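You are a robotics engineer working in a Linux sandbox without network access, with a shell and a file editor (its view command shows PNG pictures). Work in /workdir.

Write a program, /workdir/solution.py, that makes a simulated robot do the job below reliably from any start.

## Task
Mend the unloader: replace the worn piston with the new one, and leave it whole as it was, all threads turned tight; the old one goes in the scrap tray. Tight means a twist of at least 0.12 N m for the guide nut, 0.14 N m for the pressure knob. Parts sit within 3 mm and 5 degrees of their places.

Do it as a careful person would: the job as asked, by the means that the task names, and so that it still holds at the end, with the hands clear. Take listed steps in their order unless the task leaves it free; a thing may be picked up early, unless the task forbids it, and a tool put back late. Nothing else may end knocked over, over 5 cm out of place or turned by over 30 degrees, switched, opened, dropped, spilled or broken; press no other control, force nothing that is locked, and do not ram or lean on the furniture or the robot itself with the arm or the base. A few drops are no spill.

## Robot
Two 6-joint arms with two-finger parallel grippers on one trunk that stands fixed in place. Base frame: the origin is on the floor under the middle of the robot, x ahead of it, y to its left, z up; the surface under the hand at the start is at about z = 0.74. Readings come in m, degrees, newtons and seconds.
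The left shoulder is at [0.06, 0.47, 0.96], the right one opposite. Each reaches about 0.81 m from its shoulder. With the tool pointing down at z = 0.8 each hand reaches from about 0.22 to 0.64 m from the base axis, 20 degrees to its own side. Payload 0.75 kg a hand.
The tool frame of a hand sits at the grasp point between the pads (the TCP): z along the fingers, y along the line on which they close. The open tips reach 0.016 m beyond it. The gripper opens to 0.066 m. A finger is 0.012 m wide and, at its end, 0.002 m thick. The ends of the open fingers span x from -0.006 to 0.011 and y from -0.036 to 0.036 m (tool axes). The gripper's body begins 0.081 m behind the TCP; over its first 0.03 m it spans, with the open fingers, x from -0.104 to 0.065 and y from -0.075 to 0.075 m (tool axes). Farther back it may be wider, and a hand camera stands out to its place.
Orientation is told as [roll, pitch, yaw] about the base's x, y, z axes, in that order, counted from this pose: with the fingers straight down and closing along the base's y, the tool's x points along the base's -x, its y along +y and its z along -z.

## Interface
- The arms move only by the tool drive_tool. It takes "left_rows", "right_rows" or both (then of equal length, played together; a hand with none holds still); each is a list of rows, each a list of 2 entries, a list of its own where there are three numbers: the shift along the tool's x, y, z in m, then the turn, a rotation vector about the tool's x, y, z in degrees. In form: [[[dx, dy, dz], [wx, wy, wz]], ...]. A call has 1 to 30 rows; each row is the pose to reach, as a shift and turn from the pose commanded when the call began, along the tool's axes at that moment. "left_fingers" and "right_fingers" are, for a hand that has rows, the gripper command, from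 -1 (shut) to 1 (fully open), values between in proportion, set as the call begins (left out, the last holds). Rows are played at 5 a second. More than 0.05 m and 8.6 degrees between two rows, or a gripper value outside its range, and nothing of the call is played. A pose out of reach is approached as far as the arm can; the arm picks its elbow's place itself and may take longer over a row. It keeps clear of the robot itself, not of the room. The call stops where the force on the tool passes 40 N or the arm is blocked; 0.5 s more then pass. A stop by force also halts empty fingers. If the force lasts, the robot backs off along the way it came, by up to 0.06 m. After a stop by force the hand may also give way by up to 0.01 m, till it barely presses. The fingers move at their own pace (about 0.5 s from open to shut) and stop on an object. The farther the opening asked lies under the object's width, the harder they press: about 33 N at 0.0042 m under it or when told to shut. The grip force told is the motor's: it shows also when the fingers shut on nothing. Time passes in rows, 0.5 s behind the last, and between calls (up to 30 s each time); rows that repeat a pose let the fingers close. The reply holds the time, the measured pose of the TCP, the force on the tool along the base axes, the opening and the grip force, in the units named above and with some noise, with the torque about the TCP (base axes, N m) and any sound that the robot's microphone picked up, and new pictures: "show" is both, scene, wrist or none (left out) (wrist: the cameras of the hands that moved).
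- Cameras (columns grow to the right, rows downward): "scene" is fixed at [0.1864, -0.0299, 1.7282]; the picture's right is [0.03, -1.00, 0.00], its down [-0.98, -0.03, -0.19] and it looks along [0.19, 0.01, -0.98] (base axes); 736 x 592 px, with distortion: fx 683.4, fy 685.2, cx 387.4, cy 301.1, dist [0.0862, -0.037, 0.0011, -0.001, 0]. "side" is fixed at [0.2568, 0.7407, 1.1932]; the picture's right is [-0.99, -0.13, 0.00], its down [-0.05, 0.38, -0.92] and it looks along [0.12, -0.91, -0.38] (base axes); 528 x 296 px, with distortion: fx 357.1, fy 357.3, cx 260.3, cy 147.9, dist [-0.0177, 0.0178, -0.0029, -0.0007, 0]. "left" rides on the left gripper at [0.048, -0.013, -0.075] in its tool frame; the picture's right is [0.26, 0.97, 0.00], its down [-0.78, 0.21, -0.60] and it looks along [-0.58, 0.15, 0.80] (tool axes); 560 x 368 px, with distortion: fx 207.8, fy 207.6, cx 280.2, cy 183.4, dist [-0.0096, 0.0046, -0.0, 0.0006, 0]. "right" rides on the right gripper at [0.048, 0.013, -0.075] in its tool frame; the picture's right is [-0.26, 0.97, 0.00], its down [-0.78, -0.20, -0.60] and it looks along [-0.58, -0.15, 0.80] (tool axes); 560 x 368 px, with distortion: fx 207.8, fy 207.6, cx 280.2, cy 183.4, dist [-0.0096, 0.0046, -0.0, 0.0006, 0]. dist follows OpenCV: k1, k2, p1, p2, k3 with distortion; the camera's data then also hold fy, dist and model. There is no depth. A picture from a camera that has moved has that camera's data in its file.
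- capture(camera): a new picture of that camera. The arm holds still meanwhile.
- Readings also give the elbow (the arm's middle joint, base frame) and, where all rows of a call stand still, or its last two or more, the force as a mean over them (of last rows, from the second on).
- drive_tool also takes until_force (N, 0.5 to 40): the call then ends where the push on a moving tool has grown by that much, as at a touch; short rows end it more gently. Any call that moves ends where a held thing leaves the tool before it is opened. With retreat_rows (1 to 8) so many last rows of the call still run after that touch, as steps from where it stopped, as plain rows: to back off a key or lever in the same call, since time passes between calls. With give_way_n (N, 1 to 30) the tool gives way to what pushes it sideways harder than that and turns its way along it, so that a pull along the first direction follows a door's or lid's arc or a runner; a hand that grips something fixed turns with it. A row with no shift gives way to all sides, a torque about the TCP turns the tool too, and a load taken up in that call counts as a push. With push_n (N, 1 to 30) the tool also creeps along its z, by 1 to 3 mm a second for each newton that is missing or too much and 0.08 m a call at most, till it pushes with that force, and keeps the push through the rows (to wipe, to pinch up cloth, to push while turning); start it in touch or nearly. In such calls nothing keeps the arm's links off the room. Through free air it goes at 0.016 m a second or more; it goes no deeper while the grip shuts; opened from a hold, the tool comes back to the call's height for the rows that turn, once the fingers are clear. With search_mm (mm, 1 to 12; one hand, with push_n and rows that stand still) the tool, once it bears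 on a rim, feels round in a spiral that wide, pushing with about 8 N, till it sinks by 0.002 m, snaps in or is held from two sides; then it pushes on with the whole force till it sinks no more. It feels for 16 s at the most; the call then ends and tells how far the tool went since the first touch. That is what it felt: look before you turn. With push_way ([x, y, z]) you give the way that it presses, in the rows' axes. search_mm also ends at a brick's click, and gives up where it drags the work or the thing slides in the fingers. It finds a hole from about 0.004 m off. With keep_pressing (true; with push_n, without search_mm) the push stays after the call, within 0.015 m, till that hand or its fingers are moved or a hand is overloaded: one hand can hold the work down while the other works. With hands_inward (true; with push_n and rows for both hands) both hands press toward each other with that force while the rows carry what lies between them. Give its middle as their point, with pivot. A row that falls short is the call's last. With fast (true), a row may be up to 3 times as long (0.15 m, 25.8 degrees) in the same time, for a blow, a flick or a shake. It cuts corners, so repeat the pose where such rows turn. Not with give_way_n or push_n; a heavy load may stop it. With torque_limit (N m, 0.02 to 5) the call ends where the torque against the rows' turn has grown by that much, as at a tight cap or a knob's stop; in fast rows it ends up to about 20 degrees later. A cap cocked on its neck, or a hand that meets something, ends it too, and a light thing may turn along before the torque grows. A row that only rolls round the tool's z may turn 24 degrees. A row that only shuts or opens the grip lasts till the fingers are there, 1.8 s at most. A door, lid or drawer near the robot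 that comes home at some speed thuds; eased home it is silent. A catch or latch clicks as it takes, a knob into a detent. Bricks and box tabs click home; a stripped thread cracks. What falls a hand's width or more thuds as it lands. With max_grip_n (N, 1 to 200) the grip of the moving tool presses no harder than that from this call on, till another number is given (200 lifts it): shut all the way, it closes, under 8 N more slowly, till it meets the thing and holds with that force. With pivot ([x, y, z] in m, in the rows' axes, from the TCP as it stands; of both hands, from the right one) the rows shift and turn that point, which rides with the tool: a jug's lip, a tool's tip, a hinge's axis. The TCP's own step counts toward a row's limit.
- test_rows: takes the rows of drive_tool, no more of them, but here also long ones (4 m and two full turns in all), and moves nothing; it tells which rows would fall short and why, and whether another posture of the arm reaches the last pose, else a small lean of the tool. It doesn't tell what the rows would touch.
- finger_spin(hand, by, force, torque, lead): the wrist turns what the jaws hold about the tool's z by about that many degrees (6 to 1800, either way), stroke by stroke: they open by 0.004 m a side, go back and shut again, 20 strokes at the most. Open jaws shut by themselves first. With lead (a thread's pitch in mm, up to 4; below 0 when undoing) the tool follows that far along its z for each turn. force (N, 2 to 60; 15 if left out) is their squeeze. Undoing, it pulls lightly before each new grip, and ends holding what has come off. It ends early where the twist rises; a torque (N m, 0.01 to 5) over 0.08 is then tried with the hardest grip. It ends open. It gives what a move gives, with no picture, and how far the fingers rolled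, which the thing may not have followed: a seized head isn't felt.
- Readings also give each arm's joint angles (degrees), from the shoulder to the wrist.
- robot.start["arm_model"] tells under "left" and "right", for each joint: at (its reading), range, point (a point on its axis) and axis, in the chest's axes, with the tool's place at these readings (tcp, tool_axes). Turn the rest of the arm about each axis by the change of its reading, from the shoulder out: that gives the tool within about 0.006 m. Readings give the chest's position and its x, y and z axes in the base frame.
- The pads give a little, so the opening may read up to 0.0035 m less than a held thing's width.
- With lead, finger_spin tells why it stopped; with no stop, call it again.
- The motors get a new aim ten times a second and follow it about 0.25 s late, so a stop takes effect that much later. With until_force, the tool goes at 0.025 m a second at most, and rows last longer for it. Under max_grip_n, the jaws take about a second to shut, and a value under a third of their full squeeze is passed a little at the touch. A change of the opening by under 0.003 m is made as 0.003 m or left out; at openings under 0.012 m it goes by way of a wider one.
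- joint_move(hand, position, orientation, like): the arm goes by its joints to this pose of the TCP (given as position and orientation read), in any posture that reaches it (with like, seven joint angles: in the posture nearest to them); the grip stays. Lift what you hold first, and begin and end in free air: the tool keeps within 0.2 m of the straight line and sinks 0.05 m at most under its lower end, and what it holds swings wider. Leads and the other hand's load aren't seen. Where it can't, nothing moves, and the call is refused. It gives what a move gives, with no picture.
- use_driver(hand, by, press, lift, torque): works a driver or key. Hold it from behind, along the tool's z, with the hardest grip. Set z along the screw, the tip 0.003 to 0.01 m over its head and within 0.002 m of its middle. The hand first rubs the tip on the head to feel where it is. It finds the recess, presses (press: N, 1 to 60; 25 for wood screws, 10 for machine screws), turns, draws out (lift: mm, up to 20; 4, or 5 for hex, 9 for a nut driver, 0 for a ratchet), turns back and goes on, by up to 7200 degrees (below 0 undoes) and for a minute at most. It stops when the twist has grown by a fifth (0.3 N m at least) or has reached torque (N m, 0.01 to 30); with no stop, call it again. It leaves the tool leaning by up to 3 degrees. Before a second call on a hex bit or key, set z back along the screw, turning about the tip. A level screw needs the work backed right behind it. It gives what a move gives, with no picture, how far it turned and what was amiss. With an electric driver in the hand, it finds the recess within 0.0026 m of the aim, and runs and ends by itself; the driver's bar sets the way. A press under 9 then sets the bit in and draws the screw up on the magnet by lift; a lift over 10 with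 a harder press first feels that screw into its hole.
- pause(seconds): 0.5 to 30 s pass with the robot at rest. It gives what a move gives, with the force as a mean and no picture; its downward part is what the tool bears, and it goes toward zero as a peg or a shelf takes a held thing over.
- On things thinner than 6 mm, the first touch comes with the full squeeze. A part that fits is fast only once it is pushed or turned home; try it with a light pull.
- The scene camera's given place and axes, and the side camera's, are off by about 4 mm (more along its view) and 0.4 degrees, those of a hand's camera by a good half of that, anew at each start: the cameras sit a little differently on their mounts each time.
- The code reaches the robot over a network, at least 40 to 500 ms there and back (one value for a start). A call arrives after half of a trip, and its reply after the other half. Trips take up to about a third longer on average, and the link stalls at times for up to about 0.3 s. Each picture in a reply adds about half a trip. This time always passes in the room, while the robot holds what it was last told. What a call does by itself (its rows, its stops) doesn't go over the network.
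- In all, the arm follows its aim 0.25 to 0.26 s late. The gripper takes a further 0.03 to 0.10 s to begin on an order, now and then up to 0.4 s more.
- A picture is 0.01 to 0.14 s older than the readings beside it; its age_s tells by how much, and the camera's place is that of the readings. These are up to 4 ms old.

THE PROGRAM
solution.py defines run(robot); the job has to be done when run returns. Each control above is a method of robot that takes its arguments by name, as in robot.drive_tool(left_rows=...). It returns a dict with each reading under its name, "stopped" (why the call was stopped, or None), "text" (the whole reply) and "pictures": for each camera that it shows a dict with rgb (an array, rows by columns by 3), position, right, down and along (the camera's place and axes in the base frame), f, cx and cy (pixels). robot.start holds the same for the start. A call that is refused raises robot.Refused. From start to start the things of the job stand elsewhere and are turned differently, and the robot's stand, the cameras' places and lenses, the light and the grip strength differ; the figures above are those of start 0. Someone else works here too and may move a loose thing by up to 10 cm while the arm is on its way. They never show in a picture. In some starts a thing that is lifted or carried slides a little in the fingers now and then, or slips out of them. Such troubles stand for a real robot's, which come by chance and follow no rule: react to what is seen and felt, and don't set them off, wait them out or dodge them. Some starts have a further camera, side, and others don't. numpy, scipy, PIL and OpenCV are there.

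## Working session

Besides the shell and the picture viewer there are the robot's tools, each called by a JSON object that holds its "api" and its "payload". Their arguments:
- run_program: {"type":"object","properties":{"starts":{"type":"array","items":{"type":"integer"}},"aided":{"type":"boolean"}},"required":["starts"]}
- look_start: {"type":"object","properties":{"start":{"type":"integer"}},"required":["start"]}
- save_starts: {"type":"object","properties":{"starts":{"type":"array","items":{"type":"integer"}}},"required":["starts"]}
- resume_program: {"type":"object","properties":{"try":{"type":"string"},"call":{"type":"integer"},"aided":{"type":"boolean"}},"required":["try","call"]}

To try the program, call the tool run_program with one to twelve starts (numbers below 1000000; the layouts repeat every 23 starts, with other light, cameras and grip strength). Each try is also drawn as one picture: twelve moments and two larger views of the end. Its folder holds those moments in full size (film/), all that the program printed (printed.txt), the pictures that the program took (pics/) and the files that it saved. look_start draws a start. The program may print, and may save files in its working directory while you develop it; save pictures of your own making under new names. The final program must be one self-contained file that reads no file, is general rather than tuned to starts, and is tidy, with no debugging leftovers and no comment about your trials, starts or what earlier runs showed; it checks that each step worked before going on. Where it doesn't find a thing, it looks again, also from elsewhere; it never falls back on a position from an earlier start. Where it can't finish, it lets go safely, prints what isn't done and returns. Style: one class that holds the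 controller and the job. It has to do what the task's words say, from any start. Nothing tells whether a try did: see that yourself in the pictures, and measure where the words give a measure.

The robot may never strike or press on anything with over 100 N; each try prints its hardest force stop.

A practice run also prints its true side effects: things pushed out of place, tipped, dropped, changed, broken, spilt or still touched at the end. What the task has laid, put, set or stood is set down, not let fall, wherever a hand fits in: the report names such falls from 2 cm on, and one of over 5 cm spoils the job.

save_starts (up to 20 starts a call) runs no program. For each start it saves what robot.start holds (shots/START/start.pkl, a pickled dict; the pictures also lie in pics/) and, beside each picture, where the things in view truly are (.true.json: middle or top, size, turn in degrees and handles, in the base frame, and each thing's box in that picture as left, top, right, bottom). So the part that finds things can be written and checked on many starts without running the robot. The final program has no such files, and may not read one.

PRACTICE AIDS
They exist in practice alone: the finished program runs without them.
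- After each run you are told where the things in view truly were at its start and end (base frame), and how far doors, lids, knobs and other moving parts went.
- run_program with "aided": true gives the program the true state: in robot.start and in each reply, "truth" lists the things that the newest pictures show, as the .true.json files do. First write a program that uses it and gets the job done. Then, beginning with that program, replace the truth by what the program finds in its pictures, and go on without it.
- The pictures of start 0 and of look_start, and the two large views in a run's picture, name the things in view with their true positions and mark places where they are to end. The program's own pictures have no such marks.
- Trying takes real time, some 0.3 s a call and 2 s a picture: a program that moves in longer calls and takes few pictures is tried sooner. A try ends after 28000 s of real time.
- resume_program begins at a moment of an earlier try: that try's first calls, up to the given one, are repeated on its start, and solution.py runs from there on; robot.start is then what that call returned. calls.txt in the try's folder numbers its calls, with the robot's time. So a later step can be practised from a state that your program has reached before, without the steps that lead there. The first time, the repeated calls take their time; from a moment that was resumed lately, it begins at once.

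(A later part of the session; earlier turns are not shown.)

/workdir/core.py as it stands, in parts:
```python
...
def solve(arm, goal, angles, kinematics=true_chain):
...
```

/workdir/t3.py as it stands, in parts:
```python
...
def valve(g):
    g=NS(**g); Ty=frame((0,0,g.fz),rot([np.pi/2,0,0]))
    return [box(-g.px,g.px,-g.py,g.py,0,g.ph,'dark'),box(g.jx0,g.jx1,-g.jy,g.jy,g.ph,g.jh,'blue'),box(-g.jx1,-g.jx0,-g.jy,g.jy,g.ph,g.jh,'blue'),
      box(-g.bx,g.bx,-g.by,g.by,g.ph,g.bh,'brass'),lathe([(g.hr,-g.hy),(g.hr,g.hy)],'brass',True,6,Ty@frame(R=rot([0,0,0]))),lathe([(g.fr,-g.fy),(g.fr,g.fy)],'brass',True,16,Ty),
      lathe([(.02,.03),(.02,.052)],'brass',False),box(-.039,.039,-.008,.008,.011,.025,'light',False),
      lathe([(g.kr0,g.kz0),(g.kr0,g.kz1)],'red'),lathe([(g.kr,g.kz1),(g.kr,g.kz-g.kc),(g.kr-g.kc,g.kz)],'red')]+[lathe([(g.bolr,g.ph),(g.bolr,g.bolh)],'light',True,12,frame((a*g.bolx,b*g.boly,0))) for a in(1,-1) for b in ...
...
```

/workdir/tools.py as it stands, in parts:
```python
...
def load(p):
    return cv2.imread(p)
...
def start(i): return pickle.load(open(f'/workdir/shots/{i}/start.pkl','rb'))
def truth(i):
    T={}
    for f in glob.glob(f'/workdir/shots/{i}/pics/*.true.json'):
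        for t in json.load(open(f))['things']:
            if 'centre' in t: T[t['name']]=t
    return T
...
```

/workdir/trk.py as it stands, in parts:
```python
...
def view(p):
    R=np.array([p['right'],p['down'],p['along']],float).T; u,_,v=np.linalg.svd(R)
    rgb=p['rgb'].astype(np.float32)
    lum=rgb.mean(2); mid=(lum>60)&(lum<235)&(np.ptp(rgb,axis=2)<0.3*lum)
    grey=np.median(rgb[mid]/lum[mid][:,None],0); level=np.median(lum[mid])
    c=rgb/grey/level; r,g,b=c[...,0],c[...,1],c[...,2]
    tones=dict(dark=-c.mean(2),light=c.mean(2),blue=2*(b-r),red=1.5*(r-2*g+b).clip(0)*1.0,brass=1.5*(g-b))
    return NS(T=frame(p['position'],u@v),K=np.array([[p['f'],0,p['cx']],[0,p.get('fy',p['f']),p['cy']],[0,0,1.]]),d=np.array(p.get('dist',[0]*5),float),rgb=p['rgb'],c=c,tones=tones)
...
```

View /workdir/v/a.jpg

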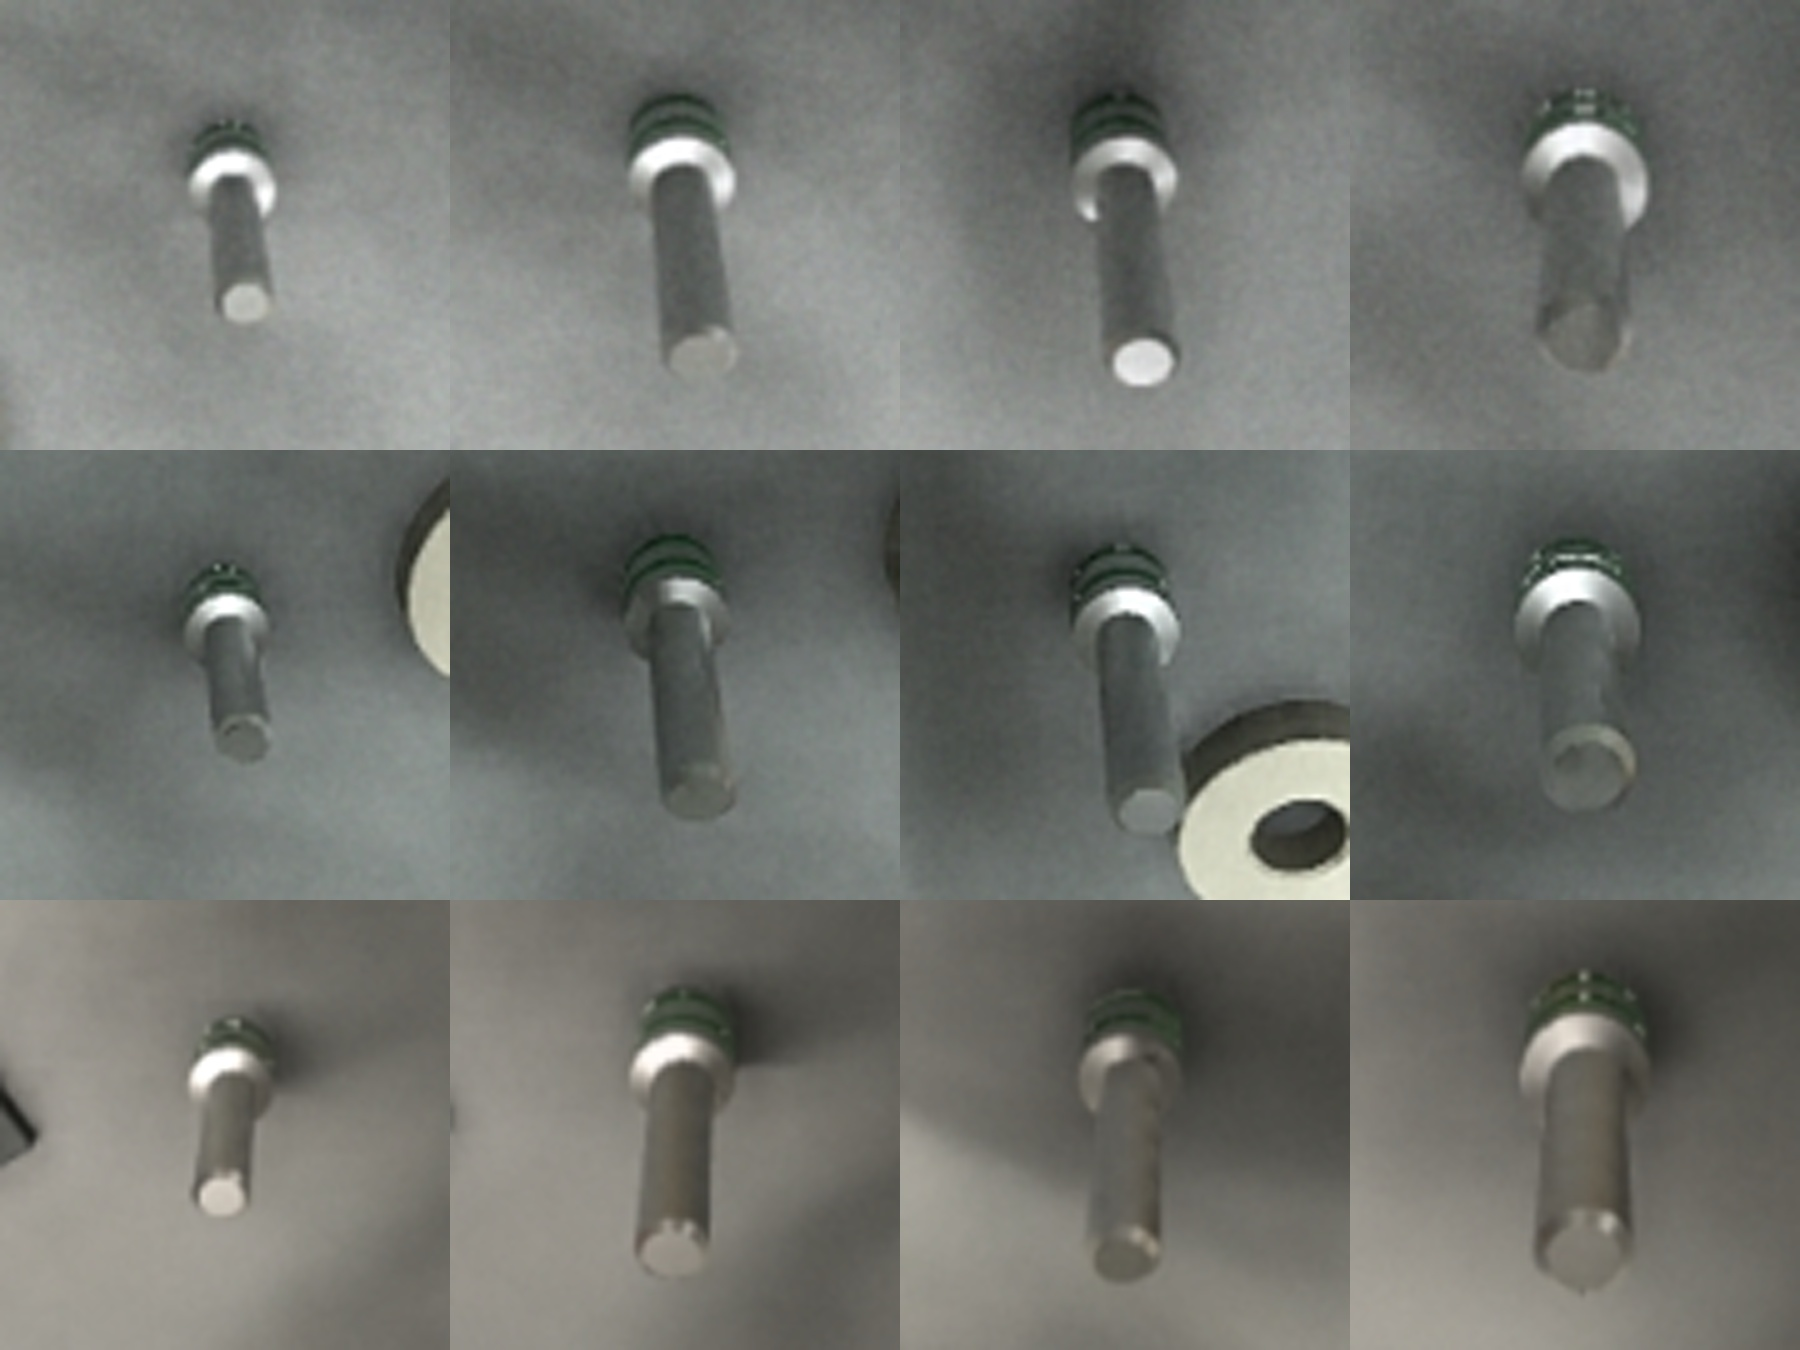

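View /workdir/v/b.jpg

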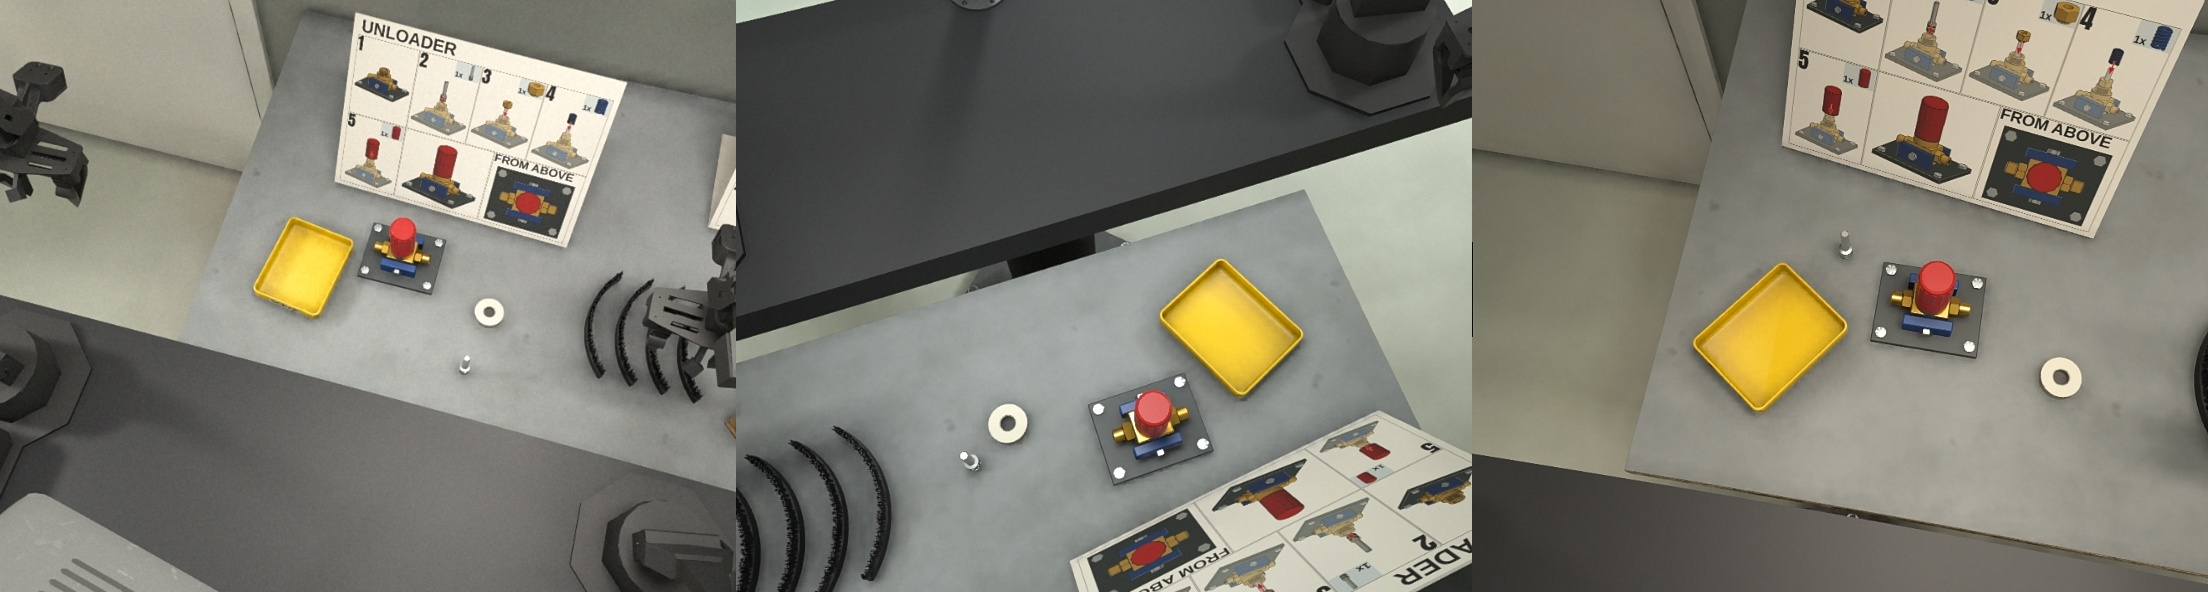

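View /workdir/v/c.jpg

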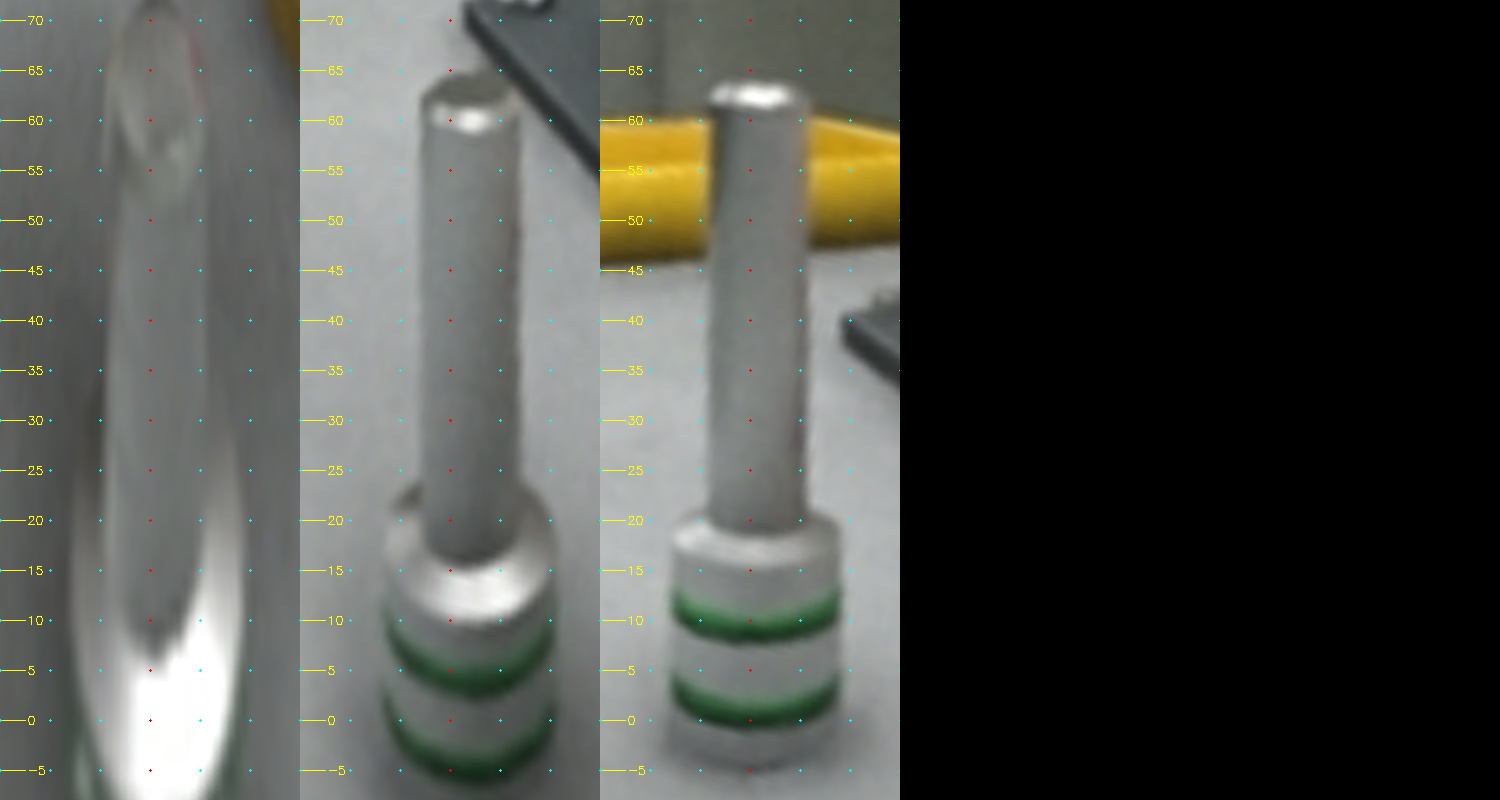

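```bash
cd /workdir && cat > main.py <<'E'
"""Mends the unloader: strips it, scraps the worn piston, fits the new one and builds it up again."""
from types import SimpleNamespace as Record

import cv2
import numpy as np
from scipy.ndimage import gaussian_filter1d, map_coordinates
from scipy.spatial import ConvexHull
from scipy.spatial.transform import Rotation

inv, norm = np.linalg.inv, np.linalg.norm
MM, DEG = 0.001, np.pi / 180
HANDS = ("left", "right")
TABLE = 0.74
UP = np.array([0.0, 0.0, 1.0])
DOWN = np.diag([-1.0, 1.0, -1.0])


# ---------------------------------------------------------------- poses (4 x 4 matrices)

def spin(vector):
    return cv2.Rodrigues(np.asarray(vector, float))[0]


def frame(place=(0, 0, 0), axes=np.eye(3)):
    pose = np.eye(4)
    pose[:3, :3], pose[:3, 3] = axes, place
    return pose


def nudge(x):
    return frame(x[:3], spin(x[3:6]))


def upright(place, yaw=0.0):
    return frame(place, spin(UP * yaw))


def pointing(place, yaw, lean=0.0):
    """A tool pose with the fingers down, their tips leaning towards the heading yaw."""
    return frame(place, spin(UP * yaw) @ spin([0, -lean, 0]) @ DOWN)


def heading(pose):
    return np.arctan2(-pose[0, 1], pose[1, 1])


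def carry(pose, points):
    return np.asarray(points) @ pose[:3, :3].T + pose[:3, 3]


def gap(goal, pose):
    """The shift and the turn, along the base's axes, that lead from pose to goal."""
    turn = Rotation.from_matrix(goal[:3, :3] @ pose[:3, :3].T).as_rotvec()
    return np.r_[goal[:3, 3] - pose[:3, 3], turn]


def shifted(pose, step):
    return frame(pose[:3, 3] + step[:3], pose[:3, :3] if len(step) == 3 else spin(step[3:]) @ pose[:3, :3])


def at_height(pose, z):
    return shifted(pose, UP * (z - pose[2, 3]))


def squared(axes):
    u, _, v = np.linalg.svd(np.array(axes, float).T)
    return u @ v


def wrapped(angle, period=2 * np.pi):
    return (angle + period / 2) % period - period / 2


def line(start, goal, pace):
    """Poses from start to goal, a row each, with a half step at either end."""
    way = gap(goal, start)
    count = max(norm(way[:3]) / pace, norm(way[3:]) / (7 * DEG))
    if count <= 1:
        return [goal]
    count = int(np.ceil(count))
    return [shifted(start, way * part / count) for part in np.r_[0.5, np.ones(count - 1), 0.5].cumsum()]


# ---------------------------------------------------------------- shapes (lists of convex solids, sizes in mm)

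def solid(corners, tone, edged=True):
    """A convex body. Its tone names the picture channel in which its outline is sought."""
    corners = np.asarray(corners, float)
    hull = ConvexHull(corners)
    planes, face = np.unique(np.round(hull.equations, 7) + 0.0, axis=0, return_inverse=True)
    edges = [(tri[k - 1], tri[k - 2], face[i], face[near[k]])
             for i, (tri, near) in enumerate(zip(hull.simplices, hull.neighbors))
             for k in range(3) if near[k] > i and face[i] != face[near[k]]]
    return Record(corners=corners, planes=planes, edges=np.array(edges), tone=tone, edged=edged)


def block(xs, ys, zs, tone, edged=True):
    return solid([[x * MM, y * MM, z * MM] for x in xs for y in ys for z in zs], tone, edged)


def lathe(profile, tone, edged=True, sides=24, pose=np.eye(4)):
    a = np.arange(sides) * 2 * np.pi / sides
    rings = [np.c_[r * np.cos(a), r * np.sin(a), np.full(sides, z)] for r, z in profile]
    return solid(carry(pose, np.concatenate(rings) * MM), tone, edged)


def placed(solids, pose, edged=True):
    out = []
    for s in solids:
        normals = s.planes[:, :3] @ pose[:3, :3].T
        planes = np.c_[normals, s.planes[:, 3] - normals @ pose[:3, 3]]
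        out.append(Record(corners=carry(pose, s.corners), planes=planes, edges=s.edges, tone=s.tone,
                          edged=s.edged and edged))
    return out


def finger_solids(opening, tone, margin=0.0, length=20):
    """The two fingers in the tool frame, from their tips to length behind the TCP."""
    out = []
    for side in (1, -1):
        rings = []
        for z in (16.3 + margin, -length):
            t = (16.3 - z) / 36.3
            xs = (8.7 + 7.3 * t + margin, -1.1 - 12.7 * t - margin)
            ys = (3.4 * t - margin, 1.8 + 15.7 * t + margin)
            rings += [[x * MM, side * (opening / 2 + y * MM) - 0.5 * MM, z * MM] for x in xs for y in ys]
        out.append(solid(rings, tone, margin == 0))
    return out


def hand_points(opening):
    """Points on the underside of the fingers, the gripper's body and the camera, in the tool frame."""
    fingers = [[x, side * (opening / 2 / MM + y), 16 - t] for t in range(0, 97, 12) for side in (1, -1)
               for x in np.linspace(-1 - 0.35 * t, 9 + 0.2 * t, 3) for y in np.linspace(0, 2 + 0.43 * t, 3)]
    body = [[x, y, -81] for x in np.linspace(-104, 65, 13) for y in np.linspace(-75, 75, 11)]
    camera = [[x, y, -66] for x in (35, 50, 65) for y in range(-30, 31, 15)]
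    return np.array(fingers + body + camera) * MM


PORTS = frame((0, 0, 26 * MM), spin([np.pi / 2, 0, 0]))
VALVE = [block((-52, 52), (-65, 65), (0, 8), "dark"),
         block((19.5, 32.8), (-29.8, 29.8), (8, 33.7), "blue"),
         block((-32.8, -19.5), (-29.8, 29.8), (8, 33.7), "blue"),
         block((-19.4, 19.4), (-22.2, 22.2), (8, 39.3), "brass"),
         lathe([(12.4, -33.3), (12.4, 33.3)], "brass", True, 6, PORTS),
         lathe([(7.5, -47.4), (7.5, 47.4)], "brass", True, 16, PORTS),
         lathe([(20, 30), (20, 51)], "brass", False),
         lathe([(15, 50), (15, 66)], "brass", False),
         block((-39, 39), (-8, 8), (13, 29), "light", False)]
VALVE += [lathe([(7.2, 8), (7.2, 13.9)], "light", True, 12, frame((x * MM, y * MM, 0)))
          for x in (-40.8, 40.8) for y in (-53.8, 53.8)]
TRAY = [block((-60, 60), (-75, 75), (0, 26), "brass")]
TRAY_FLOOR = 4 * MM
KNOB = [lathe([(19.9, 0), (19.9, 26)], "red", sides=32),
        lathe([(20.6, 26), (20.6, 61.7), (16.3, 66)], "red", sides=32)]
SPRING = [lathe([(9.5, 0), (10.4, 1.5), (10.4, 30.5), (9.5, 32)], "blue")]
NUT = [lathe([(8.5, 0), (8.5, 4)], "brass"), lathe([(13.8, 4), (13.8, 15.5), (12, 17)], "brass", sides=6)]
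NEW_PISTON = [lathe([(8.2, 0), (8.2, 17.4)], "steel", False), lathe([(8.7, 3.8), (8.7, 14.2)], "green"),
              lathe([(8.4, 17.5), (5, 20.5)], "light"), lathe([(5, 20.5), (5, 62.8), (4, 64)], "steel")]
WORN_PISTON = [lathe([(8.5, 0), (8.5, 17.5), (5, 20.5)], "rust"), lathe([(5, 20.5), (5, 62.8), (4, 64)], "rust")]


def make_part(name, shape, tone, width, pad, seat, loose=None, run=0, stroke=0, squeeze=200, flats=False):
    """width: opening when held; pad: height of the grip over the foot; seat, loose: height of the foot over
    the table when fitted, and when lying on its thread; run, stroke: degrees of thread, and of one stroke."""
    corners = np.concatenate([s.corners for s in shape])
    return Record(name=name, shape=shape, tone=tone, width=width * MM, pad=pad * MM, seat=seat * MM,
                  loose=(loose or seat) * MM, run=run * DEG, stroke=stroke * DEG, squeeze=squeeze, flats=flats,
                  radius=norm(corners[:, :2], axis=1).max(), height=corners[:, 2].max(),
                  place="valve", pose=None, hold=None)


# ---------------------------------------------------------------- pictures

EDGE_BIAS = {"dark": -0.45, "blue": -0.5, "brass": -0.1, "red": 0.1, "light": -1.05}


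def make_view(picture):
    """A picture with its camera, balanced to the grey of the table and split into tones."""
    rgb = picture["rgb"].astype(np.float32)
    light = rgb.mean(2)
    plain = (light > 50) & (light < 240) & (np.ptp(rgb, axis=2) < 0.3 * light)
    if not plain.any():
        plain = light > 0
    colour = rgb / np.median(rgb[plain] / light[plain][:, None], 0) / np.median(light[plain])
    r, g, b = np.moveaxis(colour, 2, 0)
    grey = colour.mean(2)
    tones = {"dark": -grey, "tip": -grey, "light": grey, "steel": grey, "blue": 2 * (b - r), "brass": 1.5 * (g - b),
             "red": 1.5 * (r - 2 * g + b).clip(0), "green": 4 * np.minimum(g - r, g - b).clip(0) / (grey + 0.3),
             "rust": (r - b) / (grey + 0.2) - 0.5 * grey}
    lens = np.array([[picture["f"], 0, picture["cx"]], [0, picture.get("fy", picture["f"]), picture["cy"]], [0, 0, 1]])
    pose = frame(picture["position"], squared([picture["right"], picture["down"], picture["along"]]))
    return Record(pose=pose, lens=lens, dist=np.array(picture.get("dist", [0] * 5), float), rgb=picture["rgb"],
                  colour=colour, tones=tones, cover=[])


def project(view, points):
    """Pixels of points that are given in the camera's frame."""
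    x, y = (points[:, :2] / np.maximum(points[:, 2:], 1e-4)).T
    k1, k2, p1, p2, k3 = view.dist
    q = x * x + y * y
    held = np.minimum(q, (np.hypot(*view.rgb.shape[:2]) * 0.6 / view.lens[0, 0]) ** 2)
    s = 1 + held * (k1 + held * (k2 + held * k3))
    bent = np.c_[x * s + 2 * p1 * x * y + p2 * (q + 2 * x * x), y * s + p1 * (q + 2 * y * y) + 2 * p2 * x * y]
    return bent * np.diag(view.lens)[:2] + view.lens[:2, 2]


def rays(view, pixels):
    flat = cv2.undistortPoints(np.asarray(pixels, float).reshape(-1, 1, 2), view.lens, view.dist)[:, 0]
    return np.c_[flat, np.ones(len(flat))]


def sighted(view, points, z):
    """Where the lines of sight through points meet the level z."""
    eye = view.pose[:3, 3]
    return eye + (points - eye) * ((z - eye[2]) / np.minimum(points[..., 2:] - eye[2], -1e-3))


def first_hit(solids, ways):
    nearest, which = np.full(len(ways), np.inf), np.full(len(ways), -1)
    for i, s in enumerate(solids):
        slope = ways @ s.planes[:, :3].T
        slope[np.abs(slope) < 1e-12] = 1e-12
        reach = -s.planes[:, 3] / slope
        enter, leave = np.where(slope < 0, reach, 0).max(1), np.where(slope > 0, reach, np.inf).min(1)
        hit = (enter < leave) & (enter < nearest)
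        nearest[hit], which[hit] = enter[hit], i
    return which


def outline(view, solids, spacing=2.0):
    """Points on the visible outlines of solids (camera frame), with their pixels and outward normals."""
    parts = [np.zeros((0, 8))]
    for i, s in enumerate(solids):
        if not s.edged or s.corners[:, 2].min() < 0.005:
            continue
        front = s.planes[:, 3] > 0
        rim = s.edges[front[s.edges[:, 2]] != front[s.edges[:, 3]]]
        a, b = s.corners[rim[:, 0]], s.corners[rim[:, 1]]
        length = norm(project(view, a) - project(view, b), axis=1).clip(1e-6, 900)
        reach = np.cumsum(length)
        stops = np.arange(spacing / 2, length.sum(), spacing)
        k = np.searchsorted(reach, stops).clip(0, len(reach) - 1)
        points = b[k] + (a[k] - b[k]) * ((reach[k] - stops) / length[k])[:, None]
        pixels = project(view, points)
        normal = (project(view, points + 1e-3 * (b[k] - a[k])) - pixels)[:, ::-1] * [1, -1]
        normal /= norm(normal, axis=1)[:, None] + 1e-15
        normal *= np.sign(np.sum(normal * (pixels - project(view, s.corners.mean(0)[None])), 1))[:, None]
        parts.append(np.c_[np.full(len(k), i), points, pixels, normal])
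    found = np.concatenate(parts)
    found = found[((found[:, 4:6] > 3) & (found[:, 4:6] < np.array(view.rgb.shape[1::-1]) - 4)).all(1)]
    tones = np.array([s.tone for s in solids] + ["table"])
    own = tones[found[:, 0].astype(int)]
    if len(found):
        inside, outside = (first_hit(solids, rays(view, found[:, 4:6] + d * found[:, 6:8])) for d in (-1.5, 2.0))
        clear = ((inside == found[:, 0]) & (tones[outside] != own) & (tones[outside] != "finger")
                 & ((own != "dark") | (outside < 0)))
        found, own = found[clear], own[clear]
    return Record(points=found[:, 1:4], pixels=found[:, 4:6], normals=found[:, 6:8], tones=own)


def seek_edges(view, rim, reach):
    """For each outline point: how far along its normal the picture's edge lies, and how sure that is."""
    steps = np.arange(-reach - 2, reach + 2.01, 0.5)
    track = rim.pixels[:, None] + steps[None, :, None] * rim.normals[:, None]
    profile = np.zeros(track.shape[:2])
    for tone in set(rim.tones):
        own = rim.tones == tone
        profile[own] = map_coordinates(view.tones[tone], [track[own][..., 1], track[own][..., 0]], order=1,
                                       mode="nearest")
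    fall = -2 * gaussian_filter1d(profile, 1.4, axis=1, order=1, mode="nearest")
    fall = np.where((rim.tones == "steel")[:, None], np.abs(fall), fall)
    inner = fall[:, 4:-4]
    peak = (inner >= fall[:, 3:-5]) & (inner >= fall[:, 5:-3])
    merit = (np.minimum(inner, 0.08) + 0.2 * inner) * np.exp(-0.5 * (steps[4:-4] / reach) ** 2)
    k = np.where(peak, merit, -1).argmax(1) + 4
    row = np.arange(len(k))
    a, b, c = fall[row, k - 1], fall[row, k], fall[row, k + 1]
    offset = steps[k] + np.clip(0.25 * (a - c) / np.minimum(a - 2 * b + c, -1e-9), -0.5, 0.5)
    bias = np.array([EDGE_BIAS.get(tone, 0.0) for tone in rim.tones])
    return offset - bias, peak[row, k - 4] * np.clip((b - 0.015) / 0.05, 0, 1)


def fit(view, shape, pose, spread, reaches=(6, 4, 2.5, 2), start=np.zeros(6)):
    """Nudges pose, by about spread at the most, till the outline of shape lies on the picture's edges."""
    prior, x = np.diag(1 / np.square(spread)), np.array(start, float)
    before = inv(view.pose) @ pose
    for reach in reaches:
        rim = outline(view, placed(shape, before @ nudge(x)) + view.cover)
        if len(rim.points) < 5:
            return Record(pose=pose, x=x, count=0, share=0.0, information=prior)
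        offset, trust = seek_edges(view, rim, reach)
        points = carry(inv(before @ nudge(x)), rim.points)

        def misses(x):
            return np.sum((project(view, carry(before @ nudge(x), points)) - rim.pixels) * rim.normals, 1) - offset

        for _ in range(4):
            miss = misses(x)
            slope = np.stack([(misses(x + 1e-6 * e) - miss) / 1e-6 for e in np.eye(6)], 1)
            weight = trust / (1 + (3 * miss / reach) ** 2) ** 2
            information = slope.T @ (slope * weight[:, None]) + prior
            x = x - np.linalg.solve(information, slope.T @ (weight * miss) + prior @ x)
    good = (np.abs(misses(x)) < 1) & (trust > 0.3)
    return Record(pose=pose @ nudge(x), x=x, count=int(good.sum()), share=good.mean(), information=information,
                  points=points, good=good)


def best_guesses(view, shape, poses, motions, count):
    """The most promising of the poses that the motions (camera frame) make of the given ones."""
    height, width = view.rgb.shape[:2]
    slopes, scores = {}, np.zeros((len(poses), len(motions)))
    for score, pose in zip(scores, poses):
        rim = outline(view, placed(shape, inv(view.pose) @ pose) + view.cover, 3.0)
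        for tone in set(rim.tones):
            if tone not in slopes:
                slopes[tone] = np.gradient(cv2.GaussianBlur(view.tones[tone], (0, 0), 1.8))
            own, (down, across) = rim.tones == tone, slopes[tone]
            points = np.einsum("kij,nj->kni", motions[:, :3, :3], rim.points[own]) + motions[:, None, :3, 3]
            u, v = project(view, points.reshape(-1, 3)).round().astype(int).T.reshape(2, len(motions), -1)
            x, y = u.clip(0, width - 1), v.clip(0, height - 1)
            fall = -(across[y, x] * rim.normals[own, 0] + down[y, x] * rim.normals[own, 1])
            fall /= np.hypot(across[y, x], down[y, x]) + 0.02
            score += (fall * (fall if tone == "steel" else np.abs(fall)) * (x == u) * (y == v)).sum(1)
    where = project(view, motions[:, :3, :3] @ carry(inv(view.pose), poses[0][:3, 3]) + motions[:, :3, 3])
    best = []
    for _ in range(count):
        i, k = np.unravel_index(scores.argmax(), scores.shape)
        best.append(view.pose @ motions[k] @ inv(view.pose) @ poses[i])
        scores[i, norm(where - where[k], axis=1) < 5] = -np.inf
    return best


def match(view, shape, pose, span, turns=(0,)):
    """Finds shape, which rests as at pose, within span of there and turned by about one of turns."""
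    grid = np.linspace(-span, span, 25)
    slides = np.array([frame(view.pose[:3, :3].T @ [a, b, 0]) for a in grid for b in grid])
    poses = [shifted(pose, np.r_[0, 0, 0, UP * turn]) for turn in turns]
    spread = [0.01, 0.01, 1e-5, 1e-5, 1e-5, 0.2 if len(turns) > 1 else 1e-5]
    fits = []
    for guess in best_guesses(view, shape, poses, slides, 3):
        level = upright(guess[:3, 3])
        found = fit(view, placed(shape, inv(level) @ guess), level, spread)
        found.pose = found.pose @ inv(level) @ guess
        fits.append(found)
    return max(fits, key=lambda f: f.count)


# ---------------------------------------------------------------- maps of the table

CELL, CORNER, CELLS = 2 * MM, np.array([0.1, -0.6]), (350, 600)
GRID = np.dstack([np.indices(CELLS).transpose(1, 2, 0) * CELL + CORNER, np.full(CELLS, TABLE)])


def cells(points):
    return np.round((np.asarray(points)[..., :2] - CORNER) / CELL).astype(np.int32)


def read_map(chart, points):
    row, column = np.moveaxis(cells(points).clip(0, np.array(CELLS) - 1), -1, 0)
    return chart[row, column]


def disc(radius):
    size = 2 * round(radius / CELL) + 1
    return cv2.getStructuringElement(cv2.MORPH_ELLIPSE, (size, size))


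def grown(mask, radius):
    return cv2.dilate(mask.astype(np.uint8), disc(radius)) > 0


def depth(mask):
    """How far each cell lies inside of mask."""
    return cv2.distanceTransform(mask.astype(np.uint8), cv2.DIST_L2, 5) * CELL


def distances(point):
    return norm(GRID[..., :2] - point[:2], axis=2)


def overhead(view, image, height=0.0):
    """image as a map of what lies at that height over the table."""
    pixels = project(view, carry(inv(view.pose), (GRID + UP * height).reshape(-1, 3)))
    return cv2.remap(image, pixels.reshape(*CELLS, 2).astype(np.float32), None, cv2.INTER_LINEAR)


def relief(solids):
    heights = np.zeros(CELLS, np.float32)
    for s in sorted(solids, key=lambda s: s.corners[:, 2].max()):
        cv2.fillConvexPoly(heights, cv2.convexHull(cells(s.corners)[:, ::-1].copy()), s.corners[:, 2].max() - TABLE)
    return heights


def hidden(view, solids):
    """The cells that solids hide from view."""
    mask = np.zeros(CELLS, np.uint8)
    for s in solids:
        cv2.fillConvexPoly(mask, cv2.convexHull(cells(sighted(view, s.corners, TABLE))[:, ::-1].copy()), 1)
    return mask > 0


def regions(mask, least=0.0):
    """The connected parts of mask that cover at least that area, largest first."""
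    count, labels, stats, _ = cv2.connectedComponentsWithStats(mask.astype(np.uint8), connectivity=4)
    areas = stats[:, cv2.CC_STAT_AREA] * CELL ** 2
    return [labels == k for k in sorted(range(1, count), key=lambda k: -areas[k]) if areas[k] >= least]


def bare_table(view, valve):
    """The plain surface that surrounds the valve."""
    colour = np.log(overhead(view, cv2.GaussianBlur(view.colour, (0, 0), 0.8)) + 0.15)
    edges = cv2.morphologyEx(colour, cv2.MORPH_GRADIENT, disc(CELL)).max(2) > 0.1
    edges = cv2.morphologyEx(edges.astype(np.uint8), cv2.MORPH_CLOSE, disc(2 * CELL)) > 0
    around = np.abs(distances(valve[:3, 3]) - 0.11) < 0.03
    return max(regions(~edges, 0.003) or [~edges], key=lambda region: (region & around).sum())


def find_valve(view):
    """Tries the whole unloader on each red patch; the leaflet's drawings of it don't fit."""
    shape = VALVE + placed(KNOB, frame(UP * 52 * MM))
    fits = []
    for patch in regions(overhead(view, view.tones["red"], 0.1) > 0.5, 6e-4)[:6]:
        fits.append(match(view, shape, upright(GRID[patch].mean(0)), 0.018, np.arange(-90, 90, 6) * DEG))
    found = max(fits, key=lambda f: f.count * f.share, default=None)
    return found.pose if found and found.share > 0.55 and found.count > 80 else None


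def find_tray(view):
    yellow = overhead(view, view.tones["brass"], 0.018) > 0.45
    for patch in regions(cv2.morphologyEx(yellow.astype(np.uint8), cv2.MORPH_OPEN, disc(2 * MM)), 0.006):
        centre, size, angle = cv2.minAreaRect(GRID[patch][:, :2].astype(np.float32) / MM)
        if norm(np.sort(size) - [120, 150]) < 25:
            return upright([*np.multiply(centre, MM), TABLE], (angle + 90 * (size[0] > size[1])) * DEG)
    return None


def likely_spots(view, part, strange):
    """Where the part may be, best first: small unexplained patches in its colour."""
    scores = []
    if part.shape is NEW_PISTON:
        grey = view.tones["light"]
        top, shoulder = (overhead(view, grey, z * MM) for z in (64, 19))
        top, shoulder = (cv2.GaussianBlur(cv2.morphologyEx(m, cv2.MORPH_TOPHAT, disc(10 * MM)), (0, 0), blur)
                         for m, blur in ((top, 1.2), (shoulder, 3)))
        chart, level = np.sqrt(top * shoulder), 0.02
    else:
        level = part.radius
        chart = cv2.GaussianBlur(overhead(view, view.tones[part.tone], level), (0, 0), part.radius / CELL / 2)
    under = sighted(view, GRID + UP * level, TABLE)
    for patch in regions(strange, 4e-5):
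        if patch.sum() * CELL ** 2 < 0.008:
            within = np.where(read_map(patch, under), chart, -np.inf)
            scores.append((within.max(), GRID.reshape(-1, 3)[within.argmax()]))
    return [spot for _, spot in sorted(scores, key=lambda s: -s[0])]
E
cat > t12.py <<'E'
from tools import start,truth,grid,pickle
from main import *
import time,sys
np.set_printoptions(precision=1,suppress=True)
new=make_part('new',NEW_PISTON,'green',8.7,50,40)
ims=[]
for i in list(range(40))+[48,49,54]:
    if i<40: P=start(i)['pictures']['scene']
    else: P=pickle.load(open(f'runs/017_start{i}/out.pkl','rb'))['scene']
    T={**truth(i%23),**(truth(i) if i<40 else {})}
    t=time.time(); v=make_view(P); V=find_valve(v); tr=find_tray(v)
    k=np.array(T['pressure knob']['centre'])
    if V is None: print(i,'no valve'); continue
    b=bare_table(v,V); known=placed(VALVE+placed(KNOB,frame(UP*.052)),V)+(placed(TRAY,tr) if tr is not None else [])
    strange=~b&~grown(hidden(v,known),.005)
    sp=likely_spots(v,new,strange)
    e=(V[:2,3]-k[:2])*1e3
    print(i,'valve',e,'%.1f'%np.degrees(wrapped(heading(V),np.pi)),'tray',None if tr is None else ((tr[:2,3]-T['scrap tray']['centre'][:2])*1e3-e,round(np.degrees(wrapped(heading(tr)-T['scrap tray']['yaw']*DEG,np.pi)))),'piston',[ (s[:2]-T['new piston']['centre'][:2])*1e3-e for s in sp[:2]],len(sp),'%.1fs'%(time.time()-t))
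    im=(overhead(v,v.colour)*110).clip(0,255).astype(np.uint8)[...,::-1].copy(); im[strange,2]=255; im[~b&~strange,1]=255
    ims.append(im[::-1,::-1][30:330,60:540])
grid(ims[:16],4,'v/a.jpg'); grid(ims[-16:],4,'v/b.jpg')
E
python t12.py
```

```text
0 valve [5.9 6.2] -0.1 tray None piston [array([ 0.1, -0.2]), array([424.1, 433.8])] 2 6.4s
1 valve [ 6. -6.] -0.0 tray (array([0.1, 0.9]), -1) piston [array([-1.,  0.]), array([ 43., 382.])] 3 5.8s
2 valve [2.7 2.2] 0.2 tray (array([-4.4, -1.6]), 0) piston [] 0 6.5s
3 valve [ 3.2 -1.1] -0.4 tray (array([2.3, 0.6]), 0) piston [array([-1.2,  1.1]), array([ 20.8, 337.1])] 3 5.0s
4 valve [-2.1 -7.1] -0.0 tray (array([-5.3, -5.5]), 0) piston [array([-117.9,  411.1]), array([-147.9,  383.1])] 2 7.2s
5 valve [5.2 1. ] -0.1 tray (array([1.3, 1.6]), 0) piston [array([-2.2, -0. ]), array([ 43.8, 408. ])] 2 7.0s
6 valve [ 1.6 -3. ] 0.7 tray (array([-1.5,  0.7]), 1) piston [array([-2.6, -2. ]), array([339.4, 288. ])] 3 4.8s
7 valve [2.6 6.5] -0.0 tray (array([0.4, 2.5]), -1) piston [array([-1.6,  0.5]), array([-55.6, 148.5])] 5 6.7s
8 valve [ 3.7 -4.6] -0.6 tray None piston [array([-0.7, -0.4]), array([-302.7,  191.6])] 3 4.8s
9 valve [-6.4  3.5] -0.1 tray (array([0.1, 0.5]), 0) piston [array([ 0.4, -0.5]), array([ 120.4, -476.5])] 5 5.7s
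10 valve [6.6 5.5] 0.4 tray (array([ 0.2, -1.3]), 1) piston [array([-1.6,  0.5]), array([-215.6,  336.5])] 4 5.7s
11 valve [ 1.2 -3.9] 0.3 tray (array([ -1. , -13.2]), 0) piston [array([-0.2, -1.1])] 1 3.8s
12 valve [-0.7  5.7] 0.0 tray None piston [array([-0.3, -0.7]), array([67.7,  9.3])] 2 7.0s
13 no valve
14 valve [-6.5  3.3] 0.2 tray (array([-0.3, -0.6]), 0) piston [array([ 2.5, -0.3]), array([ 44.5, 403.7])] 3 6.6s
15 valve [ -2.8 -10.7] 0.0 tray (array([0.7, 0.6]), 0) piston [array([-1.2, -0.3]), array([164.8, 191.7])] 5 6.7s
16 valve [4.8 3.6] 0.1 tray (array([-0.5,  0.7]), 0) piston [array([-1.8,  0.4]), array([-167.8,  236.4])] 5 8.3s
17 valve [-0.6 -3. ] -0.2 tray None piston [array([-0.4,  1. ]), array([  31.6, -181. ])] 4 5.9s
18 valve [-4.  -6.9] 0.8 tray (array([-0.9,  0.6]), 0) piston [array([ 0. , -0.1]), array([ -6. , 379.9])] 2 3.4s
19 valve [ 3.8 -4.1] -0.4 tray (array([ 2.2, -0.3]), -1) piston [array([-0.8,  1.1]), array([ -98.8, -232.9])] 4 6.8s
20 valve [ 5.4 -1.2] -0.2 tray (array([-0. ,  0.9]), 0) piston [array([ 3.6, 78.2]), array([-2.4, -1.8])] 5 6.6s
21 valve [-8.3  4.9] -0.2 tray (array([ 2.1, -0.8]), 0) piston [array([1.3, 0.1]), array([-158.7, -327.9])] 5 6.8s
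22 valve [ 7.2 -2.1] -0.5 tray (array([2. , 2.2]), 0) piston [array([-28.2, -53.9]), array([-2.2,  0.1])] 6 6.4s
23 valve [-0.9 -1.4] 0.3 tray None piston [array([144.9, 389.4]), array([270.9, 583.4])] 2 7.3s
24 valve [-3.   3.1] 0.2 tray (array([-0.5, -0. ]), 0) piston [array([-72. , 264.9])] 1 6.5s
25 valve [3.4 5.9] -0.2 tray (array([ 1.2, -0.1]), 0) piston [array([ 63.6, 288.1]), array([ 81.6, 306.1])] 3 5.2s
26 valve [-10.8   5.2] -0.3 tray (array([1.3, 0.3]), -1) piston [array([ 86.8, -19.2]), array([-1.2,  2.8])] 7 6.4s
27 valve [10.1 -3.1] -0.3 tray None piston [] 0 7.7s
28 valve [-2.8 -4.5] 0.1 tray (array([ 0.7, -0.3]), 0) piston [array([-0.2, -0.5]), array([ 53.8, 415.5])] 2 7.1s
29 valve [7.3 6.2] -0.4 tray (array([-0.2, -0.6]), 0) piston [array([  45.7, -193.2]), array([-2.3,  0.8])] 5 5.1s
30 valve [-0.9  3.8] -0.2 tray (array([1.9, 0.2]), -1) piston [array([ 1.9, -0.8]), array([-148.1, -342.8])] 7 5.8s
31 no valve
32 valve [0.1 2.5] 0.2 tray None piston [array([  67.9, -217.5]), array([-0.1, -1.5])] 3 4.4s
33 valve [ 1.9 -5.2] -0.3 tray (array([0.3, 0.3]), 0) piston [array([-44.9, -32.8]), array([-0.9, -0.8])] 3 4.8s
34 valve [ 3.6 -3.8] 0.1 tray (array([-0.3, -0.5]), 1) piston [array([  75.4, -203.2]), array([-0.6, -1.2])] 5 7.2s
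35 valve [ 2.2 -6.7] 0.1 tray (array([0.7, 0.8]), 0) piston [array([-1.2, -0.3]), array([-13.2, 245.7])] 3 5.2s
36 valve [-2.1  4.5] -0.1 tray None piston [array([-95.9,  -7.5]), array([-1.9,  0.5])] 3 6.7s
37 valve [-0.6 -1.9] 0.0 tray (array([ 1. , -0.8]), 0) piston [array([78.6, 20.9]), array([0.6, 0.9])] 6 7.2s
38 valve [-1.8 -1.6] 0.3 tray None piston [array([-0.2, -1.4]), array([ 171.8, -427.4])] 8 4.9s
39 valve [0.2 7.8] 0.1 tray (array([-0.7,  0.7]), 0) piston [array([-1.2,  0.2]), array([292.8, 512.2])] 2 5.7s
48 valve [-9.1 -5.7] -0.3 tray (array([0.3, 0.1]), -1) piston [array([-21.9,  71.7]), array([0.1, 1.7])] 5 5.2s
49 valve [-13.6  -2.6] 0.5 tray (array([-0.4, -0.8]), 0) piston [array([ 91.6, -29.4]), array([1.6, 0.6])] 5 6.2s
54 valve [ 7.4 -1.9] 0.1 tray (array([-1.1,  1.4]), 1) piston [array([-118.4, -265.1]), array([-0.4,  0.9])] 6 7.6s
```

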